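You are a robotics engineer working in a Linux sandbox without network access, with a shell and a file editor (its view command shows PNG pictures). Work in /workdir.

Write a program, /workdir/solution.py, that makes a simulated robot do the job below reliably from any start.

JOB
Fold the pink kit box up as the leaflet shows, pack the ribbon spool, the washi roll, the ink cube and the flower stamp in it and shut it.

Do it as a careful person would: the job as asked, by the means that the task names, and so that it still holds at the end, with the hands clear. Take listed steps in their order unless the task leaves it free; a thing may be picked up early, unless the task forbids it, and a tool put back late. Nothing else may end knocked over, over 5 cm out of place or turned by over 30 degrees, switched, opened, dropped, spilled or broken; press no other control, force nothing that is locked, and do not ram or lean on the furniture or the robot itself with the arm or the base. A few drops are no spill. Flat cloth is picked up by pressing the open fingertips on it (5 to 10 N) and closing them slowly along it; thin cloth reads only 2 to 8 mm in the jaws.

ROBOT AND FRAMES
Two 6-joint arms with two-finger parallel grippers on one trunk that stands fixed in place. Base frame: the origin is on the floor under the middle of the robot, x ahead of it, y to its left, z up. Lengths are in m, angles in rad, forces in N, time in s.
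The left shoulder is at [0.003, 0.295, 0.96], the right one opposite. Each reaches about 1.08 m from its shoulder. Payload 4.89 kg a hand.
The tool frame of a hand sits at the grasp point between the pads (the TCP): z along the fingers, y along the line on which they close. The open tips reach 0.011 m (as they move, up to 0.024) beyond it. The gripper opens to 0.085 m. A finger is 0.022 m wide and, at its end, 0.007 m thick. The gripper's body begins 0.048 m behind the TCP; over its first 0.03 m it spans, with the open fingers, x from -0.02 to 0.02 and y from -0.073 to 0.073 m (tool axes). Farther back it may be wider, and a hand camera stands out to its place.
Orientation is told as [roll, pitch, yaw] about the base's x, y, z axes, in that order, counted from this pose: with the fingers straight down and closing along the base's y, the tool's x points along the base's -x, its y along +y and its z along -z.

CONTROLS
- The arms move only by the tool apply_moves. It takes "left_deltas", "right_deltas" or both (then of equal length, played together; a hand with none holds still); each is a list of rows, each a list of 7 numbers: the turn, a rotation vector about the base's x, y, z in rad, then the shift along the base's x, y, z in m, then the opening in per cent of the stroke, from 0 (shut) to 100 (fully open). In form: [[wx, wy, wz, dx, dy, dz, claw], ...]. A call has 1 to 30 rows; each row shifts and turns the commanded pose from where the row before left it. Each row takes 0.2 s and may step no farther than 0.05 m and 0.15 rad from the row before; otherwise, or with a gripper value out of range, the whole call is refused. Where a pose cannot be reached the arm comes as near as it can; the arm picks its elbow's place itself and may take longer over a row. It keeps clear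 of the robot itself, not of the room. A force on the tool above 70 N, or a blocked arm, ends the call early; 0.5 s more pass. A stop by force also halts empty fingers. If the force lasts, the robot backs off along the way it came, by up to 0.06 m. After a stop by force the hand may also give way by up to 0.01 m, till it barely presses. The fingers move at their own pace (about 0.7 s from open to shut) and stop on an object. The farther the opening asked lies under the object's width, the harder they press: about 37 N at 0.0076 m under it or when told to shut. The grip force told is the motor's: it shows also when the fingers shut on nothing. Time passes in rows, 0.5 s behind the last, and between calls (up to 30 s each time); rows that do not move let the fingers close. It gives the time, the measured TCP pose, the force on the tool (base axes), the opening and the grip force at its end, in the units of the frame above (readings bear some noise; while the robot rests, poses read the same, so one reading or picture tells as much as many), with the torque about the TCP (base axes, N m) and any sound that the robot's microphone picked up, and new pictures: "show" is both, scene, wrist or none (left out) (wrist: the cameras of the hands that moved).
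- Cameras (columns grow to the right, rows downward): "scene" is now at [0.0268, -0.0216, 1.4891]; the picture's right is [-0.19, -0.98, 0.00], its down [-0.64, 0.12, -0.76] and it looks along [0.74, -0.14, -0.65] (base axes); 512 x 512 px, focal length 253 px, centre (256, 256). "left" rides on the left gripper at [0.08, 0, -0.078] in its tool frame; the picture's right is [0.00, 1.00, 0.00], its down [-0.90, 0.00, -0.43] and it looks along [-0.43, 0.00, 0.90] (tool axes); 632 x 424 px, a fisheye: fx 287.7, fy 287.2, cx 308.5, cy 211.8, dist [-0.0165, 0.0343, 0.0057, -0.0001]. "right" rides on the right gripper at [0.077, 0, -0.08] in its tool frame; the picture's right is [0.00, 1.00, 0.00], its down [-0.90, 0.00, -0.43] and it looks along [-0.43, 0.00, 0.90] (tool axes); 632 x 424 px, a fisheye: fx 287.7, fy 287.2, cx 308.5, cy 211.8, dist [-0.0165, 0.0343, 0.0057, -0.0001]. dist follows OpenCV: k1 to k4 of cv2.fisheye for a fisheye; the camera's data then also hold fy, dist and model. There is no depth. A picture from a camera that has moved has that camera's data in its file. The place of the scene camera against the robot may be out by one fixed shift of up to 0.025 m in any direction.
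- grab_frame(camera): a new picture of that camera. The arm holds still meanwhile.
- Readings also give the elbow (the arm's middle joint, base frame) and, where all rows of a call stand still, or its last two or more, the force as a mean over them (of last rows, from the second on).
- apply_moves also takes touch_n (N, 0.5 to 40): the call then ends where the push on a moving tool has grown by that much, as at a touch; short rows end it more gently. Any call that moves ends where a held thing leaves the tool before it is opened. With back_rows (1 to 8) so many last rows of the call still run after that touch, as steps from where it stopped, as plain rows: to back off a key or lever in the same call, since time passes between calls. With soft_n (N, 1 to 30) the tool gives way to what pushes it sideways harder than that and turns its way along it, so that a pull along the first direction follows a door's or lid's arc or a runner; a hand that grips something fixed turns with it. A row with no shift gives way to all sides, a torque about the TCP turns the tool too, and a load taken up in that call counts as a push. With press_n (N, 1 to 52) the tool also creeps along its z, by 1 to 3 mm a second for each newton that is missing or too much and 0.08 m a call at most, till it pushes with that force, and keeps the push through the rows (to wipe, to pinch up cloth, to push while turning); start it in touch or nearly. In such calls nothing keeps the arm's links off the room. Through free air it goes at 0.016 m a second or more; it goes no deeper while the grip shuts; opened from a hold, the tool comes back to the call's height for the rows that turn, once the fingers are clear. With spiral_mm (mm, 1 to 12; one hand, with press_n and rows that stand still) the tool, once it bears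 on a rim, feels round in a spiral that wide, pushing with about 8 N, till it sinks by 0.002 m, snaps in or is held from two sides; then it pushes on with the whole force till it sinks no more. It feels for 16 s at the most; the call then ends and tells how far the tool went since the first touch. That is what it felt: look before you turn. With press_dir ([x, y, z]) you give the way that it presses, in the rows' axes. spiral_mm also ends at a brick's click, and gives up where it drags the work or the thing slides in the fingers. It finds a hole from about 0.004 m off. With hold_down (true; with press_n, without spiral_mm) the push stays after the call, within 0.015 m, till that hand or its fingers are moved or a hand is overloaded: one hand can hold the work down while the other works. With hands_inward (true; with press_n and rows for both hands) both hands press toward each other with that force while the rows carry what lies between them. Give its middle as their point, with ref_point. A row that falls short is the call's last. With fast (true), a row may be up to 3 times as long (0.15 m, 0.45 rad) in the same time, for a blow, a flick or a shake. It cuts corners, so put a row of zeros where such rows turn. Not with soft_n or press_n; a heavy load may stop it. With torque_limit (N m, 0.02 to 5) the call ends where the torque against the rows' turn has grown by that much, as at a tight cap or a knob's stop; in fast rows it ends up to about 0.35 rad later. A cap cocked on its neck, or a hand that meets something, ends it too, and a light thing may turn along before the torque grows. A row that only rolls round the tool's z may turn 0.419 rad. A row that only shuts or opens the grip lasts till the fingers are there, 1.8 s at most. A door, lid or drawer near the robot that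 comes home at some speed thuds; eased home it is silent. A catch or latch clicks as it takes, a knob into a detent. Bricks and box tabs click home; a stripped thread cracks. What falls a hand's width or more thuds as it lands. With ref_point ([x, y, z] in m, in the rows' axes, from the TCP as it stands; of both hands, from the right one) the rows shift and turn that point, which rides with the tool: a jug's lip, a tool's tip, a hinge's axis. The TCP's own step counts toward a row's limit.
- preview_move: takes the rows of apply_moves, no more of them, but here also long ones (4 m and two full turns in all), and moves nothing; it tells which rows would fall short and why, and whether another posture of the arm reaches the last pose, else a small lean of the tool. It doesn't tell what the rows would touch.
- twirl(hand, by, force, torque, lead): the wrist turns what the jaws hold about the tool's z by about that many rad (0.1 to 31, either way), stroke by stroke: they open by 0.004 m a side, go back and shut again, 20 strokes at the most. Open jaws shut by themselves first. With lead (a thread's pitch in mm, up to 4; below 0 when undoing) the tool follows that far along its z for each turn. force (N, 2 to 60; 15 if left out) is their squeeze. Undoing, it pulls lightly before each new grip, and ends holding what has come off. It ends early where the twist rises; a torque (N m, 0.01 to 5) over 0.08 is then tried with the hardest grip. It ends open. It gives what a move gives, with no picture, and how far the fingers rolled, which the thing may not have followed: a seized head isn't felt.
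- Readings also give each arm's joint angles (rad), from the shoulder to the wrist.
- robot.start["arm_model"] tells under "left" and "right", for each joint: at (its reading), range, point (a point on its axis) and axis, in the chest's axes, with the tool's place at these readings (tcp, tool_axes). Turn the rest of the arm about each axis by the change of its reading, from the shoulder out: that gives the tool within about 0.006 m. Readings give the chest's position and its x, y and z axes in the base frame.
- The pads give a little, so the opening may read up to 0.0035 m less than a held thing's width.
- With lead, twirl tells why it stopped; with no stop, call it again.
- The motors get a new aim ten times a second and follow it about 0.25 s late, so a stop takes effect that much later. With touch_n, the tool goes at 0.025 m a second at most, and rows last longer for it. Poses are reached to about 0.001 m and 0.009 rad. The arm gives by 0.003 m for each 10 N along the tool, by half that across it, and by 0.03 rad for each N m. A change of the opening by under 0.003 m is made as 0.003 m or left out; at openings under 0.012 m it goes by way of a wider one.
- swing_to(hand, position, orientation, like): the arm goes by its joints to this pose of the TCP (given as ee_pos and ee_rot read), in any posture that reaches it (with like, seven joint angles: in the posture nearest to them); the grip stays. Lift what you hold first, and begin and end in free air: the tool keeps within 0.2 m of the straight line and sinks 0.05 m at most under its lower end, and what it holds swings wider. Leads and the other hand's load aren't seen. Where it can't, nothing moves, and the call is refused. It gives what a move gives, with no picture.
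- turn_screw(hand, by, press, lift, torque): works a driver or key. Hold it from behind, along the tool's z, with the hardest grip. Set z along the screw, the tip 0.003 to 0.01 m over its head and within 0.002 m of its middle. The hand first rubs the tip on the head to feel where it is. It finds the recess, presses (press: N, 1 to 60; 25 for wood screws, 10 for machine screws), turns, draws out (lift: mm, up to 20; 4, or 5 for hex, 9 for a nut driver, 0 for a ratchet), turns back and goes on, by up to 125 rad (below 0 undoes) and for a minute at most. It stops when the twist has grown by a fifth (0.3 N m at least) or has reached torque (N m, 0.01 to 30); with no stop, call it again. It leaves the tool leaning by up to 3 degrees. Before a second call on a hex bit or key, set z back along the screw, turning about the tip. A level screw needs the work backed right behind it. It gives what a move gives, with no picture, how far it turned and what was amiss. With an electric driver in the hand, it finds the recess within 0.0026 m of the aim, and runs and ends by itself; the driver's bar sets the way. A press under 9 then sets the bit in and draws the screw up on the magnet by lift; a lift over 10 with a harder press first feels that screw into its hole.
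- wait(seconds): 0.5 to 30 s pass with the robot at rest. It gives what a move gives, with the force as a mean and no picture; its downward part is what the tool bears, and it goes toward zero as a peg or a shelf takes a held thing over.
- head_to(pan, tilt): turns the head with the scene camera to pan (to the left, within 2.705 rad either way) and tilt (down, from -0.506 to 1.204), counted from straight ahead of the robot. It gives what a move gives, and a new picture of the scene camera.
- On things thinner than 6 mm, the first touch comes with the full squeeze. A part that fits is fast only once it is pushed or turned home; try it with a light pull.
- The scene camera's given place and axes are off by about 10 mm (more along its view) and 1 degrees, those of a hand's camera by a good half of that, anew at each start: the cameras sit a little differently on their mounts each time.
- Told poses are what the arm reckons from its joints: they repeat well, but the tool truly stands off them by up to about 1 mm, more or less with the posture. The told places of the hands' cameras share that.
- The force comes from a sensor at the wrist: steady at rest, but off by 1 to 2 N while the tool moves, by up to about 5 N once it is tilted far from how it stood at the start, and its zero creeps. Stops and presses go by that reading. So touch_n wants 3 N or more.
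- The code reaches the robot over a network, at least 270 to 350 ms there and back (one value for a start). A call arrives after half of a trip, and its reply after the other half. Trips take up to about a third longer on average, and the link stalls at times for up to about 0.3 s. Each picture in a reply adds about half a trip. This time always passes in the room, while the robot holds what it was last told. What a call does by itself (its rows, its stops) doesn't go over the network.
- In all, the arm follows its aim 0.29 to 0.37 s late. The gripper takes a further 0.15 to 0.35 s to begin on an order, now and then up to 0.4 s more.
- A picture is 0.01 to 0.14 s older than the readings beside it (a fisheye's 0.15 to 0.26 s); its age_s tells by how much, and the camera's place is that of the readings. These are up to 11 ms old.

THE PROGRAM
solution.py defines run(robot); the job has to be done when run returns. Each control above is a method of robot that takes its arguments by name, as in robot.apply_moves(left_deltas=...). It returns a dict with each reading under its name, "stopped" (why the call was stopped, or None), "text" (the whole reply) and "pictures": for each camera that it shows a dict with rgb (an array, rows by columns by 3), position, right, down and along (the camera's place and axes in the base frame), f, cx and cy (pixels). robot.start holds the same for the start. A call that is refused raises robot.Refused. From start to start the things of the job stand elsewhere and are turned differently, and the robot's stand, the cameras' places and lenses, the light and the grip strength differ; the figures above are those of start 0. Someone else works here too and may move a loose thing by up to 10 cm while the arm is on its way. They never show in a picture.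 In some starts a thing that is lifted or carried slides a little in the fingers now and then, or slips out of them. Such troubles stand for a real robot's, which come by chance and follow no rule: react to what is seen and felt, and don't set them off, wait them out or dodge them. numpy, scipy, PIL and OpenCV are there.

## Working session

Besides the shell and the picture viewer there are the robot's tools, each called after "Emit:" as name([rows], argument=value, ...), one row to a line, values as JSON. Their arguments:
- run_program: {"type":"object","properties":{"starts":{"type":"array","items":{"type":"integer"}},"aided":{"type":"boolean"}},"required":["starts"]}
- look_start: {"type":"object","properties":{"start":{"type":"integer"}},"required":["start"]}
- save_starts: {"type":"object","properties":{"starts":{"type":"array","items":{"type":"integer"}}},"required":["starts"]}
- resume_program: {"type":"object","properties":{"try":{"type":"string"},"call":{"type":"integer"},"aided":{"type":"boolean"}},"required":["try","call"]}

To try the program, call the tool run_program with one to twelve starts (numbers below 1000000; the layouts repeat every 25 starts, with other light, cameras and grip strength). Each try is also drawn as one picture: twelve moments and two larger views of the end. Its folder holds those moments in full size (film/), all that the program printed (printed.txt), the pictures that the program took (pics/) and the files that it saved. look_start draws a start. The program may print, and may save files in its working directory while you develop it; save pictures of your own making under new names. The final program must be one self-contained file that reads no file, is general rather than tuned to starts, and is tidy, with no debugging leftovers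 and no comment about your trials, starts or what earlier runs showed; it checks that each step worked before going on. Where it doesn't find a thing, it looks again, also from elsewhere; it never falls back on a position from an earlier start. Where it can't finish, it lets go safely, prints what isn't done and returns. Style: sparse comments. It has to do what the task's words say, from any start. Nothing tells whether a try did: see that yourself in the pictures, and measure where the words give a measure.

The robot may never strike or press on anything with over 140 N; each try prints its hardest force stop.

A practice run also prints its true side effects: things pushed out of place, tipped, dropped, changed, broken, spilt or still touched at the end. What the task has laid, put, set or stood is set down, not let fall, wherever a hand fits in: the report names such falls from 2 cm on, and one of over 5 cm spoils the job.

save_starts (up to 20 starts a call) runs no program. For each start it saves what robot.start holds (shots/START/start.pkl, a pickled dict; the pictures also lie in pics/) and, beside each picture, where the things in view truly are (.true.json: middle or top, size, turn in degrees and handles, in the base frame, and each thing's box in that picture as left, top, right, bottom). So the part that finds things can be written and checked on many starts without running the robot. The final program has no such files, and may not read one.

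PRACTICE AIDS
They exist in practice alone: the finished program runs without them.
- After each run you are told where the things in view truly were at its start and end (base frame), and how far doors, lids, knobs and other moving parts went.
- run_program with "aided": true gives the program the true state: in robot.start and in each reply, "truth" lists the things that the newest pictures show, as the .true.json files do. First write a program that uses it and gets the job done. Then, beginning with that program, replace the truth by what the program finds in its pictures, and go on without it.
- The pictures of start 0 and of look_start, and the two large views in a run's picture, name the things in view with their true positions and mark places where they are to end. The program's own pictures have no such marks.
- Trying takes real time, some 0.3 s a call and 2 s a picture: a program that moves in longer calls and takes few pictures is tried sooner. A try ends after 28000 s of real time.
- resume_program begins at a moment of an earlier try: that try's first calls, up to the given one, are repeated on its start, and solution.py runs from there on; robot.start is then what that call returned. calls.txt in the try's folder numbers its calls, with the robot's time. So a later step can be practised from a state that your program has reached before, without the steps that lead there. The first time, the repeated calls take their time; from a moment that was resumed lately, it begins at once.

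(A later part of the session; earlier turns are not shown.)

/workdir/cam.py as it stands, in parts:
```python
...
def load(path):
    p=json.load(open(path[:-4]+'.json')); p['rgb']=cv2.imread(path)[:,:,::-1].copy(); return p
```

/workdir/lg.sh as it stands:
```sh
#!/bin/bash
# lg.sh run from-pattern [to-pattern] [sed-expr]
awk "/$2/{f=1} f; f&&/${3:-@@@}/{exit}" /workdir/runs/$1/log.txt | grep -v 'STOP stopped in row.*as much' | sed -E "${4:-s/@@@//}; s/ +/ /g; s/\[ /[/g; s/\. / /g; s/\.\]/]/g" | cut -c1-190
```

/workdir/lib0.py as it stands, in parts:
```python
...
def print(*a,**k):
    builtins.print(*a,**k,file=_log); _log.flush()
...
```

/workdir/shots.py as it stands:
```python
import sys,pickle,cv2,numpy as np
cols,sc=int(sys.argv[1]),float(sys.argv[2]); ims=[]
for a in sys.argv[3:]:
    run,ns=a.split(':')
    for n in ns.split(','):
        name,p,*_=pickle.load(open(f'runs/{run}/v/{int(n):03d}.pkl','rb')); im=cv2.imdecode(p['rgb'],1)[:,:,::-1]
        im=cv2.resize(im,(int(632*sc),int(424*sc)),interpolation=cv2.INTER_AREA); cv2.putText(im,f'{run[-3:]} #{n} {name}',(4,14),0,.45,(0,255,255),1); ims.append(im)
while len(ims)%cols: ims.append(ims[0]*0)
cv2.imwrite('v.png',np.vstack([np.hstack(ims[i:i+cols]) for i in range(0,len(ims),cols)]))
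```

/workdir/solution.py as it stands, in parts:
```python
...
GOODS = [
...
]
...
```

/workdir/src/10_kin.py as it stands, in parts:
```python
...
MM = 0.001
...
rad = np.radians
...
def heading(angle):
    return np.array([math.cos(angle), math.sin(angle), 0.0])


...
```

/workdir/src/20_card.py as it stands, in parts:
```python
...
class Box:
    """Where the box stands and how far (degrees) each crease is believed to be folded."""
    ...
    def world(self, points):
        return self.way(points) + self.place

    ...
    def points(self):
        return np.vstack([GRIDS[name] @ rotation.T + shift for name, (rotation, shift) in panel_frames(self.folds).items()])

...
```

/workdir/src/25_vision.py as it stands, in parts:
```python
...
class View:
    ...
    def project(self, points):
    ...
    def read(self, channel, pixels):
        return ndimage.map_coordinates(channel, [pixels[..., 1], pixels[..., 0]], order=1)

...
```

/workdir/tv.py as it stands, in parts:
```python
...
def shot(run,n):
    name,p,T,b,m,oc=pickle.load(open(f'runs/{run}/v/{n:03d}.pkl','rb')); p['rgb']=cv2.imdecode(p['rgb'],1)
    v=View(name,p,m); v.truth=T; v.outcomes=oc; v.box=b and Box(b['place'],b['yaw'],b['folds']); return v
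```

```bash
cd /workdir && ./lg.sh 029_start232 'pack the goods' Traceback | cut -c1-120 | grep -v CK | tail -42; ls runs/029_start232/v | tail -22 | tr '\n' ' '; cat src/28_goods.py
```

```text
pack ribbon spool left 2.09 0.0 [-25 -22 23]
 #259 item ribbo 0.99 [163 -231 24] err[-0.4 0 ] -44 tilt0
 #261 t761 l at ribbon spool 0.0 tcp[163 -231 29] e[0.2 0.1 -0.8] F[-0.7 -0.3 0.1] w56.0/0 | 
 #262 t764 l grip tcp[163 -231 29] e[0.2 0.1 -0.9] F[-0.7 -0.2 0.3] w42.0/21 | 
 #266 t774 l down -0.9 tcp[-25 -22 27] e[0 0 0] F[-0.3 -0.4 0.7] w42.0/21 | 
 #269 locate left [0.661 0.289] 32.2 err[0.1 -0.8] 0.2 z-0.3 doubt 1.7 discord 0.05 [9] n69 fit Ls=89 Rs=89 Lfe=90 Rfe=9
 #269 item ribbo 0.94 [-23 -23 23] err[0.1 -0.8] -44 tilt0
== t779 pack the goods left 0.02 None
 #271 item washi 0.98 [91 -244 20] err[0.8 0.3] -44 tilt0
 #271 item washi 0.99 [91 -244 20] err[0.8 0.3] -44 tilt0
 #271 item ink c 0.64 [151 -147 24] err[0.7 -0.9] -1 tilt0
 not seen flower stamp 0.36
pack washi roll left 5.24 0.0 [-25 26 19]
 #273 item washi 0.95 [92 -244 20] err[1 0.9] -44 tilt0
 #275 t796 l at washi roll 0.0 tcp[92 -244 29] e[-0.1 -0.1 -0.6] F[-0.1 -0.8 0.2] w56.4/0 | 
 #276 t799 l grip tcp[91 -244 29] e[-0.3 -0 -0.7] F[-0.3 -0.7 0 ] w40.4/21 | 
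 #280 t808 l down -0.6 tcp[-25 26 28] e[0 0 0] F[-0.4 -0.5 0.9] w40.4/21 | 
 #283 locate left [0.662 0.289] 32.2 err[0.8 -1.4] 0.2 z-0.3 doubt 1.4 discord 0.00 [4] n113 fit Ls=89 Rs=90 Lfe=90 Rfe=
 #283 item ribbo 0.94 [-23 -23 23] err[0.6 -0.3] -44 tilt0
 #283 item washi 0.96 [-25 27 19] err[0.8 0.3] -45 tilt0
== t814 pack the goods left 0.02 None
 #285 item ink c 0.85 [151 -145 24] err[0.9 0.8] 1 tilt0
 #285 item ink c 0.85 [151 -145 24] err[0.9 0.8] 1 tilt0
 not seen flower stamp 0.2
pack ink cube left 0.0 -0.4 [28 -23 23]
 #287 item ink c 0.67 [150 -145 24] err[-0.2 0.2] 1 tilt0
 #289 t829 l at ink cube 0.0 tcp[142 -146 33] e[-0.2 0.3 -0.2] F[0.6 -0.2 -0.2] w48.4/0 | 
 #290 t832 l grip tcp[142 -146 32] e[-0.3 0.4 -0.4] F[0.6 0.1 -0.1] w34.0/21 | 
 #294 t843 l down -0.0 tcp[29 -31 32] e[0 0 0] F[-0.6 -0.1 1.2] w34.0/21 | 
 #297 locate left [0.661 0.29 ] 32.2 err[0.2 -0.4] 0.2 z-0.3 doubt 1.7 discord 0.02 [10] n70 fit Ls=89 Rs=89 Lfe=90 Rfe=
 #297 item ribbo 0.93 [-25 -23 23] err[0.6 -0.3] -42 tilt0
 #297 item washi 0.97 [-25 25 19] err[1 -0.9] -45 tilt0
 #297 item ink c 0.45 [11 -6 23] err[-25.6 5.7] 44 tilt0
== t848 pack the goods left 0.02 None
 not seen flower stamp 0.19
 not seen flower stamp 0.04
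 not seen flower stamp 0.0
 not seen flower stamp 0.12
 not seen flower stamp 0.01
 not seen flower stamp 0.0
 not seen flower stamp 0.0
Traceback (most recent call last):
241.pkl 244.pkl 247.pkl 251.pkl 255.pkl 257.pkl 259.pkl 269.pkl 271.pkl 273.pkl 283.pkl 285.pkl 287.pkl 297.pkl 299.pkl 301.pkl 303.pkl 305.pkl 307.pkl 309.pkl 311.pkl 313.pkl 

# ---------------------------------------------------------------- the goods (mm)

# `mark` gives the radii of the colour on top, `least` the match that counts as seen, `slot` the place in the box.
Good = collections.namedtuple("Good", "name length width height round mark least colour slot")
GOODS = [
    Good("ribbon spool", 42, 42, 20, True, (0, 14.5), 0.45, lambda r, y: (y > 0.11) & (y - r > 0.09), (-25, -22)),
    Good("washi roll", 42, 42, 16, True, (15.5, 21), 0.4, lambda r, y: (r < -0.06) & (r + y < -0.065), (-25, 26)),
    Good("ink cube", 34, 34, 20, False, (0, 19), 0.25, lambda r, y: (y < -0.025) & (r + 2 * y < 0) & (r > 0), (28, -23)),
    Good("flower stamp", 42, 30, 20, False, (0, 10.5), 0.55, lambda r, y: (r > 0.2) & (r + y > 0.17), (28, 24)),
]
TRAY_FLOOR = 0.004


def spot_good(view, good, near, span, allowed=None):
    """How well the good's colour mark is matched within `span` of the point `near` on its top, and where."""
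    pitch = max(MM, span / 200)
    size, half = 2 * int((span + 0.03) / pitch) + 1, int(0.03 / pitch)
    mask = view.from_above(good.colour(view.red, view.yellow).astype(np.float32), near, size, pitch)
    radius = np.hypot(*np.mgrid[-half:half + 1, -half:half + 1]) * pitch / MM
    inner, outer = good.mark
    mark, border = (radius >= inner) & (radius <= outer), (radius < inner - 2) | (abs(radius - outer - 5) < 3)
    match = cv2.matchTemplate(mask, np.float32(mark / mark.sum() - border / border.sum()), cv2.TM_CCORR)
    places = near + np.c_[(np.indices(match.shape).reshape(2, -1).T - len(match) // 2) * pitch, np.zeros(match.size)]
    scores = match.ravel() * (allowed(places) if allowed else 1)
    close = (scores >= 0.95 * scores.max()) & (np.linalg.norm(places - places[scores.argmax()], axis=1) < 0.01)
    return scores.max(), places[close].mean(0)


def square_up(view, good, top):
    """The middle and yaw at which the outline of the good's top lies best on edges of the picture."""
    a, b = good.length / 2, good.width / 2
    rim = panel_rim([(-a, -b), (a, -b), (a, b), (-a, b)], 2.0)
    across = np.c_[rim[:, :2] + np.multiply.outer([-1.0, 1.0], rim[:, 2:]), np.zeros((2, len(rim), 1))]
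    channels = (view.red, view.yellow, 0.15 * np.log(view.light + 45))

    def contrast(trials):
        pixels = view.project(np.array([Box(*trial).world(across) for trial in trials]))
        return np.sqrt(np.linalg.norm([np.diff(view.read(c, pixels), axis=1)[:, 0] for c in channels], axis=0)).mean(1)

    shifts = [np.array([x, y, 0]) * MM for x in range(-4, 5) for y in range(-4, 5)]
    trials = [(top + shift, yaw) for shift in shifts for yaw in rad(range(0, 180, 2))]
    return trials[contrast(trials).argmax()]
```

```bash
cd /workdir && python3 shots.py 3 0.8 029_start232:271,297,299,301,303,285; grep "item flowe" runs/02[569]*/log.txt | awk '{print $1,$5}' | sed 's/runs.//; s/.log.txt://' | awk '{a[$1]=a[$1]" "$2} END{for(k in a) print k,a[k]}' | sort
```

```text
025_start200  0.8 0.79 0.51 0.82 0.81 0.81 0.83 0.74
026_start201  0.75 0.77 0.72 0.77 0.77 0.8 0.77
026_start202  0.74 0.77 0.73 0.75 0.75 0.8 0.74
026_start203  0.71 0.71 0.63 0.71 0.7 0.7 0.76 0.75
026_start205  0.75 0.73 0.76 0.77 0.77 0.8 0.74
026_start208  0.76 0.75 0.74 0.75 0.75 0.79 0.63
026_start210  0.76 0.77 0.76 0.76 0.78 0.78 0.81 0.78
026_start213  0.7 0.75 0.7 0.74 0.74 0.79 0.74
026_start217  0.75 0.78 0.76 0.79 0.8 0.83 0.71
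026_start223  0.81 0.79 0.78 0.78 0.78 0.82 0.78
029_start216  0.76 0.76 0.8 0.78 0.78 0.81 0.76
029_start220  0.73 0.72 0.7 0.73 0.72 0.72 0.77 0.75
029_start221  0.76 0.78 0.77 0.77 0.77 0.8 0.81
029_start222  0.76 0.77 0.71 0.77 0.74 0.74 0.79 0.74
029_start240  0.79 0.79 0.75 0.78 0.78 0.81 0.71
```

View /workdir/v.png

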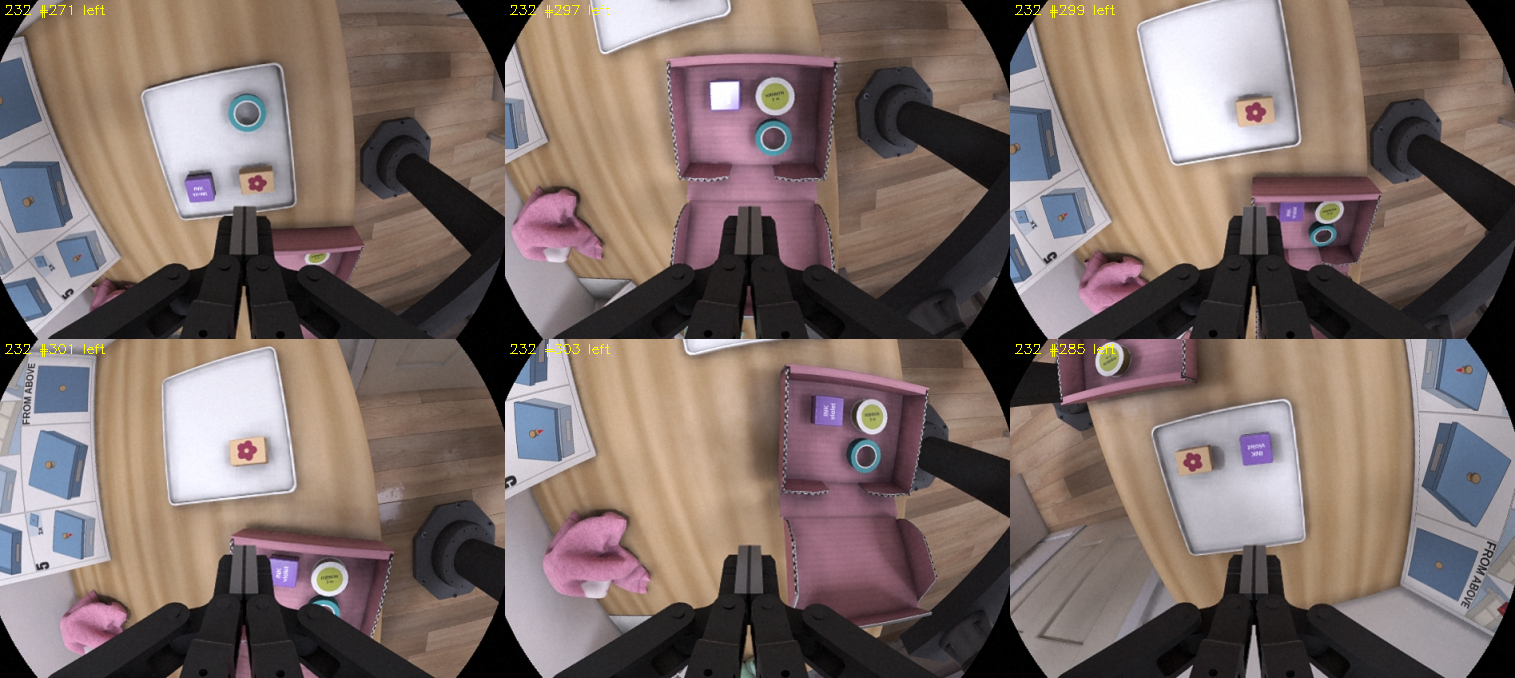

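```bash
cd /workdir && cat > t3.py <<'E'
exec(open('tv.py').read())
import os,collections
rows=[]
for d in sorted(glob.glob('runs/02[569]_start*')):
    run=d[5:]; fs=sorted(int(f[:3]) for f in os.listdir(d+'/v'))
    if len(fs)<10: continue
    card=collections.defaultdict(list); wood=collections.defaultdict(list); goods=collections.defaultdict(list)
    for n in fs:
        v=shot(run,n); T=v.truth
        if n<=28 and 'pink kit box' in T:
            B=T['pink kit box']; b=Box(B['centre'][:2]+[0.74],rad(B['yaw']))
            px=v.project(b.world(b.points()[::3]*[.9,.9,1])); ok=(px>5).all(1)&(px<np.array(v.light.shape[::-1])-5).all(1); px=px[ok].round().astype(int)
            c=v.rgb[px[:,1],px[:,0]]; c=c[v.card[px[:,1],px[:,0]]>0]
            if len(c)>30: card[v.name].append(np.median(c,0))
        if n>200 and v.name!='scene':
            for g in GOODS:
                t=T.get(g.name)
                if t and not t.get('tilt'):
                    top=np.array(t['centre'])+Z*g.height/2000
                    r={'ribbon spool':10,'washi roll':18.5,'ink cube':14,'flower stamp':6}[g.name]
                    px=v.project(top+r*MM*np.array([heading(a) for a in np.linspace(0,6.28,24)]))
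                    if (px>20).all() and (px<[612,404]).all() and np.linalg.norm(v.eye-top)<0.33:
                        px=px.round().astype(int); c=np.median(v.rgb[px[:,1],px[:,0]],0)
                        if c.sum()>110: goods[v.name,g.name].append(c)
    rows.append((run,{k:np.array(x) for k,x in card.items()},{k:np.array(x) for k,x in goods.items()}))
pickle.dump(rows,open('/tmp/cols.pkl','wb'))
for run,card,goods in rows:
    print(run[9:],*['%s %s %.2f %.2f |'%(k[0],np.median(c,0).round().astype(int),np.median(c[:,0]/c[:,1]),np.median(c[:,2]/c[:,1])) for k,c in sorted(card.items())])
E
python3 t3.py
```

```text
Traceback (most recent call last):
  File "/workdir/t3.py", line 5, in <module>
    run=d[5:]; fs=sorted(int(f[:3]) for f in os.listdir(d+'/v'))
                                             ~~~~~~~~~~^^^^^^^^
FileNotFoundError: [Errno 2] No such file or directory: 'runs/025_start200/v'
```

```bash
cd /workdir && sed -i "s/02\[569\]_start/02[69]_start/" t3.py && python3 t3.py
```

```text
201 l [213 146 156] 1.47 1.07 | r [210 145 154] 1.45 1.06 | s [198 133 143] 1.48 1.07 |
202 l [238 182 192] 1.30 1.05 | r [252 188 191] 1.34 1.02 | s [220 152 155] 1.45 1.02 |
203 l [187 133 145] 1.40 1.09 | r [202 150 166] 1.35 1.11 | s [160 114 126] 1.40 1.11 |
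205 l [219 154 163] 1.42 1.06 | r [251 182 192] 1.38 1.06 | s [175 121 127] 1.44 1.05 |
206 l [212 136 138] 1.56 1.02 | r [198 128 132] 1.55 1.04 | s [193 124 128] 1.55 1.03 |
208 l [245 175 194] 1.39 1.10 | r [228 165 177] 1.38 1.07 | s [216 152 161] 1.42 1.05 |
210 l [237 165 176] 1.43 1.06 | r [186 131 144] 1.42 1.10 | s [176 118 127] 1.50 1.08 |
213 l [241 173 180] 1.39 1.04 | r [238 169 174] 1.41 1.03 | s [202 140 144] 1.45 1.03 |
215 l [228 152 156] 1.50 1.03 | r [212 148 155] 1.44 1.05 | s [212 147 147] 1.44 1.00 |
217 l [250 187 188] 1.31 1.00 | r [240 179 178] 1.34 0.99 | s [254 198 198] 1.28 1.00 |
223 l [188 132 142] 1.42 1.08 | r [164 110 116] 1.50 1.06 | s [173 114 121] 1.51 1.05 |
211 l [229 163 171] 1.41 1.05 | r [239 172 182] 1.39 1.06 | s [220 158 168] 1.40 1.07 |
212 l [218 154 159] 1.42 1.03 | r [240 164 165] 1.47 1.01 | s [222 159 166] 1.40 1.05 |
216 l [181 126 134] 1.44 1.07 | r [195 135 144] 1.44 1.07 | s [186 129 136] 1.44 1.05 |
218 l [205 142 151] 1.45 1.06 | r [200 141 150] 1.43 1.07 | s [156 105 111] 1.49 1.06 |
219 l [232 173 189] 1.36 1.09 | r [239 172 186] 1.38 1.08 | s [254 190 207] 1.34 1.09 |
220 l [164 112 121] 1.46 1.08 | r [232 162 173] 1.43 1.07 | s [153 101 105] 1.52 1.05 |
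221 l [212 143 148] 1.48 1.04 | r [208 144 151] 1.44 1.05 | s [198 131 136] 1.51 1.04 |
222 l [231 174 179] 1.35 1.03 | r [254 205 209] 1.24 1.02 | s [199 139 141] 1.43 1.01 |
224 l [248 174 175] 1.42 1.00 | r [214 153 161] 1.40 1.05 | s [204 144 149] 1.42 1.04 |
226 l [225 158 167] 1.42 1.06 | r [232 164 172] 1.42 1.05 | s [201 134 141] 1.50 1.05 |
232 l [209 157 181] 1.33 1.16 | r [211 150 169] 1.40 1.13 | s [182 135 155] 1.35 1.15 |
240 l [222 161 173] 1.38 1.08 | r [245 168 174] 1.46 1.04 | s [178 126 139] 1.42 1.10 |
```

```bash
cd /workdir && cat > t4.py <<'E'
import pickle,numpy as np,cv2
rows=pickle.load(open('/tmp/cols.pkl','rb'))
col={'ribbon spool':(0,180,120),'washi roll':(200,180,0),'ink cube':(200,0,120),'flower stamp':(0,0,220)}
ims=[]
for mode in (0,1):
    im=np.full((700,760,3),255,np.uint8)
    P=lambda r,y:(int(330+r*1000),int(380-y*1200))
    for t in np.arange(-.3,.45,.05):
        cv2.line(im,P(t,-.3),P(t,.4),(220,)*3 if abs(t)>.01 else (0,0,0)); cv2.line(im,P(-.4,t),P(.5,t),(220,)*3 if abs(t)>.01 else (0,0,0))
        cv2.putText(im,'%.2f'%t,P(t,-.25),0,.35,(0,0,0)); cv2.putText(im,'%.2f'%t,P(-.32,t),0,.35,(0,0,0))
    for run,card,goods in rows:
        def put(c,k,colr):
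            cc=card[k]; g=1.055/np.median(cc[:,2]/cc[:,1]) if mode else 1
            c=c*[1/g,1,g]; L=c.sum(1)+45
            for r,y in zip((c[:,0]-c[:,1])/L,(c[:,1]-c[:,2])/L): cv2.circle(im,P(r,y),2,colr,-1)
        for k,c in card.items(): put(c,k,(180,150,255))
        for (k,n),c in goods.items(): put(c,k,col[n])
    ims.append(im)
cv2.imwrite('v.png',np.hstack(ims))
E
python3 t4.py
```

```text
(no output)
```

View /workdir/v.png

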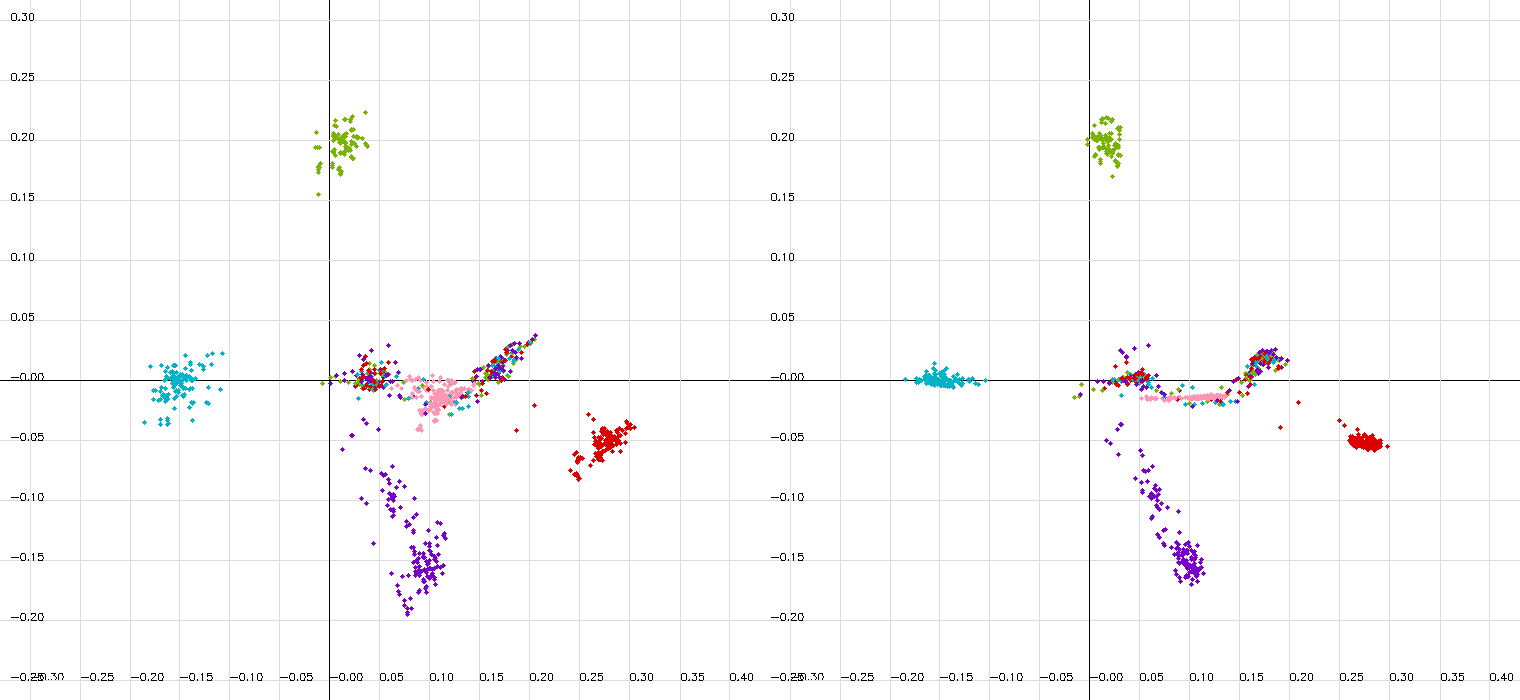

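```bash
cd /workdir && grep -E '^haul|hauled|pinched' runs/029_start2*/log.txt | grep -E ':haul' | cut -c10-130; grep -E 'hauled|pinched' runs/029_start226/log.txt | cut -c1-100;  ls runs/029_start226/v | tr '\n' ' '
```

```text
start211/log.txt:haul 1 0.03 0.03 531 goals 1 trials 14 of 14 ('left', array([0.695, 0.006, 0.74 ]), -12, -22)
start212/log.txt:haul 7 0.011 0.055 420 goals 1 trials 9 of 9 ('left', array([0.695, 0.004, 0.74 ]), -12, -4)
start216/log.txt:haul 1 0.1 0.1 846 goals 1 trials 5 of 5 ('left', array([ 0.674, -0.019,  0.739]), 0, 12)
start218/log.txt:haul 1 0.05 0.05 457 goals 1 trials 14 of 14 ('left', array([0.743, 0.012, 0.739]), -12, -48)
start220/log.txt:haul 1 0.068 0.068 596 goals 1 trials 14 of 14 ('left', array([ 0.745, -0.004,  0.741]), -12, 2)
start221/log.txt:haul 7 -0.002 0.037 679 goals 1 trials 6 of 6 ('left', array([ 0.672, -0.008,  0.74 ]), 0, 62)
start222/log.txt:haul 1 0.031 0.031 691 goals 1 trials 10 of 10 ('left', array([0.695, 0.009, 0.74 ]), -12, -50)
start224/log.txt:haul 1 0.023 0.023 528 goals 1 trials 14 of 14 ('left', array([ 0.694, -0.011,  0.74 ]), -12, -20)
start226/log.txt:haul 7 0.006 0.05 705 goals 1 trials 9 of 9 ('left', array([0.675, 0.004, 0.74 ]), -25, 57)
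start232/log.txt:haul 1 0.026 0.026 429 goals 81 trials 4 of 9 ('left', array([0.534, 0.421, 0.74 ]), -110, -133)
start232/log.txt:haul 1 0.05 0.05 762 goals 47 trials 5 of 5 ('left', array([0.661, 0.292, 0.74 ]), 33, 143)
start240/log.txt:haul 7 0.014 0.059 691 goals 1 trials 9 of 9 ('left', array([0.695, 0.003, 0.74 ]), -168, 86)
  #116 t348 l pinched tcp[-89.   0.  47.] e[ 0.3  0.2 -0.1] F[0.2 0.1 0.6] w2.9/33 | fr=-1 in=1 Lbe=
  #119 t359 l hauled tcp[-206. -125.   47.] e[ 0.5 -0.3 -0.2] F[0.6 0.3 0.7] w2.9/34 | in=1 Lbe=89 L
001.pkl 004.pkl 006.pkl 008.pkl 010.pkl 013.pkl 015.pkl 017.pkl 019.pkl 026.pkl 028.pkl 031.pkl 040.pkl 044.pkl 047.pkl 058.pkl 061.pkl 064.pkl 071.pkl 075.pkl 077.pkl 080.pkl 087.pkl 091.pkl 093.pkl 096.pkl 103.pkl 110.pkl 114.pkl 116.pkl 119.pkl 122.pkl 124.pkl 127.pkl 137.pkl 149.pkl 152.pkl 154.pkl 157.pkl 168.pkl 171.pkl 174.pkl 185.pkl 188.pkl 191.pkl 203.pkl 206.pkl 209.pkl 221.pkl 223.pkl 
```

```bash
cd /workdir && python3 shots.py 3 0.8 029_start226:4,13,110,122,137 029_start221:13
```

```text
Traceback (most recent call last):
  File "/workdir/shots.py", line 6, in <module>
    name,p,*_=pickle.load(open(f'runs/{run}/v/{int(n):03d}.pkl','rb')); im=cv2.imdecode(p['rgb'],1)[:,:,::-1]
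                          ~~~~^^^^^^^^^^^^^^^^^^^^^^^^^^^^^^^^^^^^^^^
FileNotFoundError: [Errno 2] No such file or directory: 'runs/029_start221/v/013.pkl'
```

View /workdir/v.png

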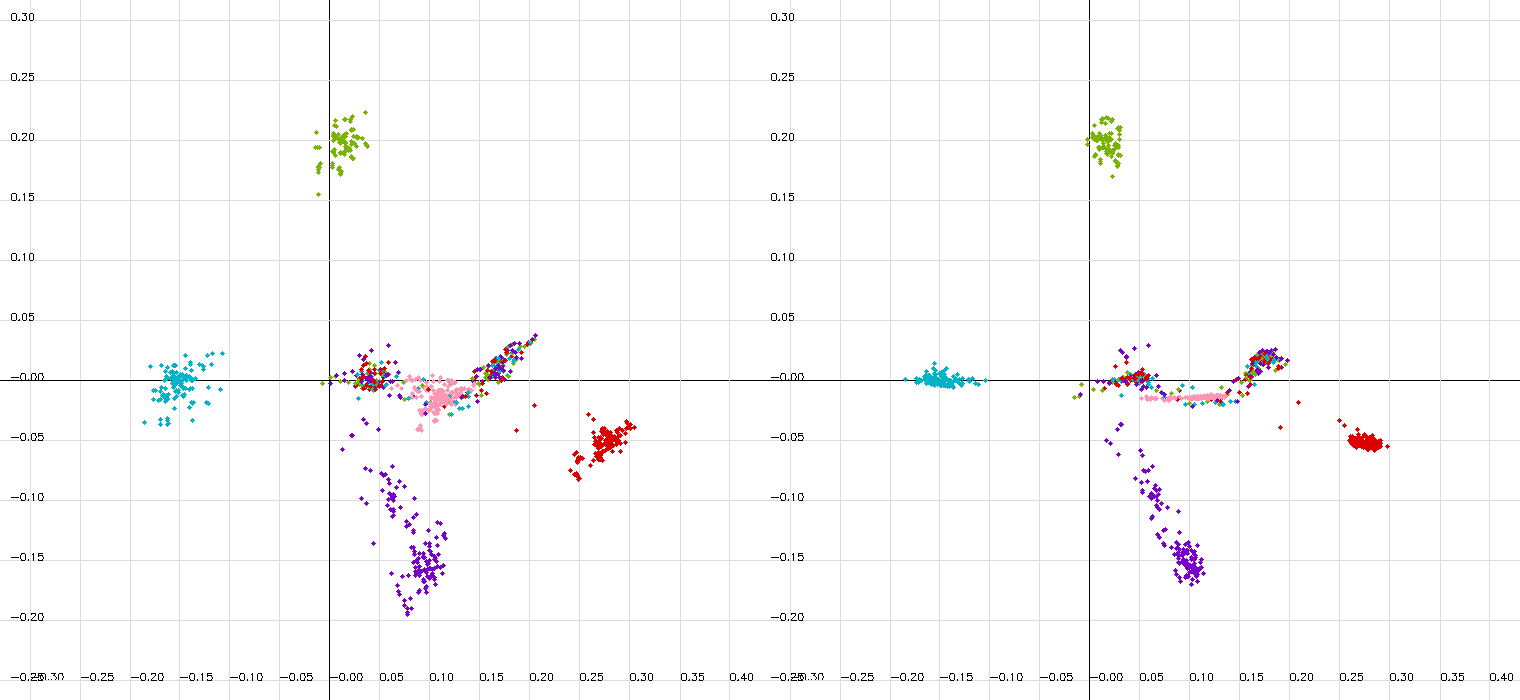

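```bash
cd /workdir && ls runs/029_start221/v | head -12 | tr '\n' ' '; python3 shots.py 3 0.8 029_start226:4,13,110,122,137 029_start221:4
```

```text
001.pkl 003.pkl 005.pkl 007.pkl 009.pkl 012.pkl 014.pkl 016.pkl 018.pkl 025.pkl 027.pkl 030.pkl Traceback (most recent call last):
  File "/workdir/shots.py", line 6, in <module>
    name,p,*_=pickle.load(open(f'runs/{run}/v/{int(n):03d}.pkl','rb')); im=cv2.imdecode(p['rgb'],1)[:,:,::-1]
                          ~~~~^^^^^^^^^^^^^^^^^^^^^^^^^^^^^^^^^^^^^^^
FileNotFoundError: [Errno 2] No such file or directory: 'runs/029_start221/v/004.pkl'
```

View /workdir/v.png

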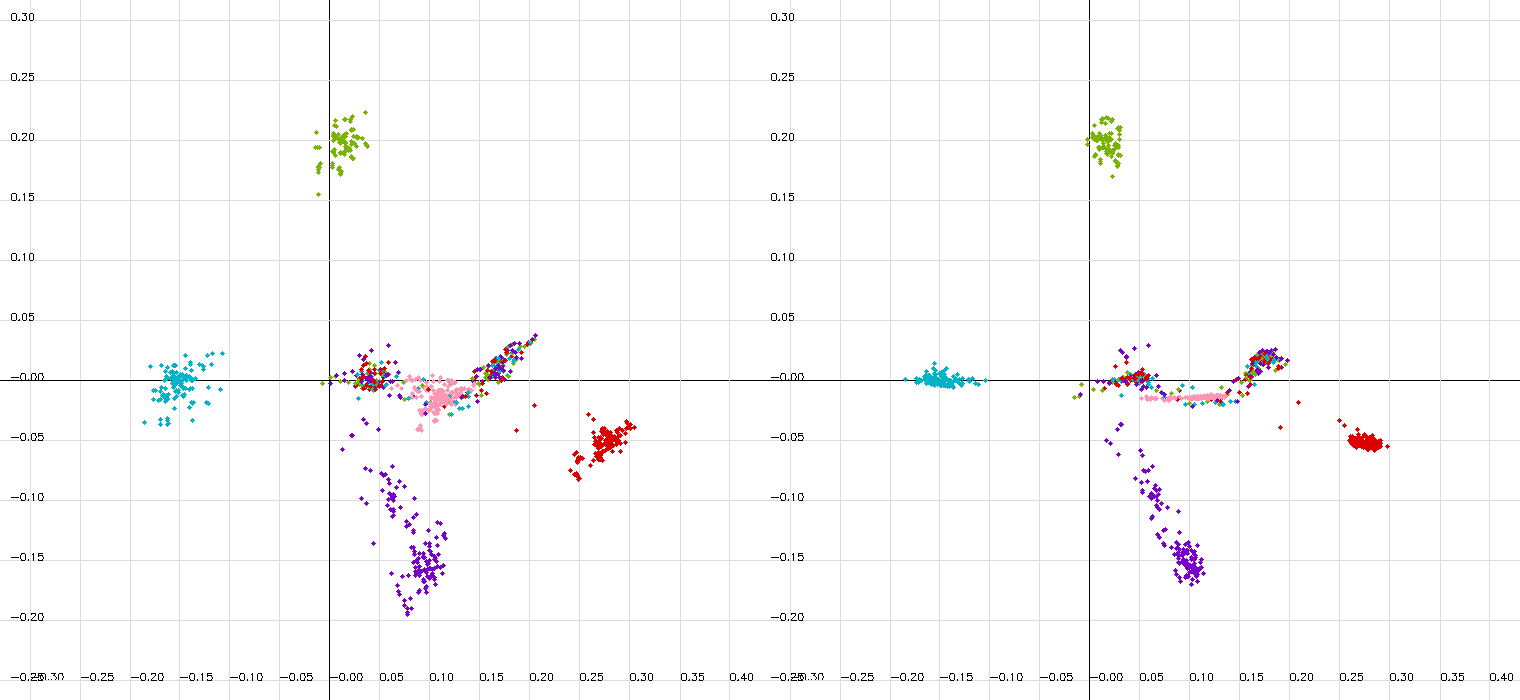

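```bash
cd /workdir && python3 shots.py 3 0.8 029_start226:4,13,110,122,137 029_start221:14 && echo made
```

```text
made
```

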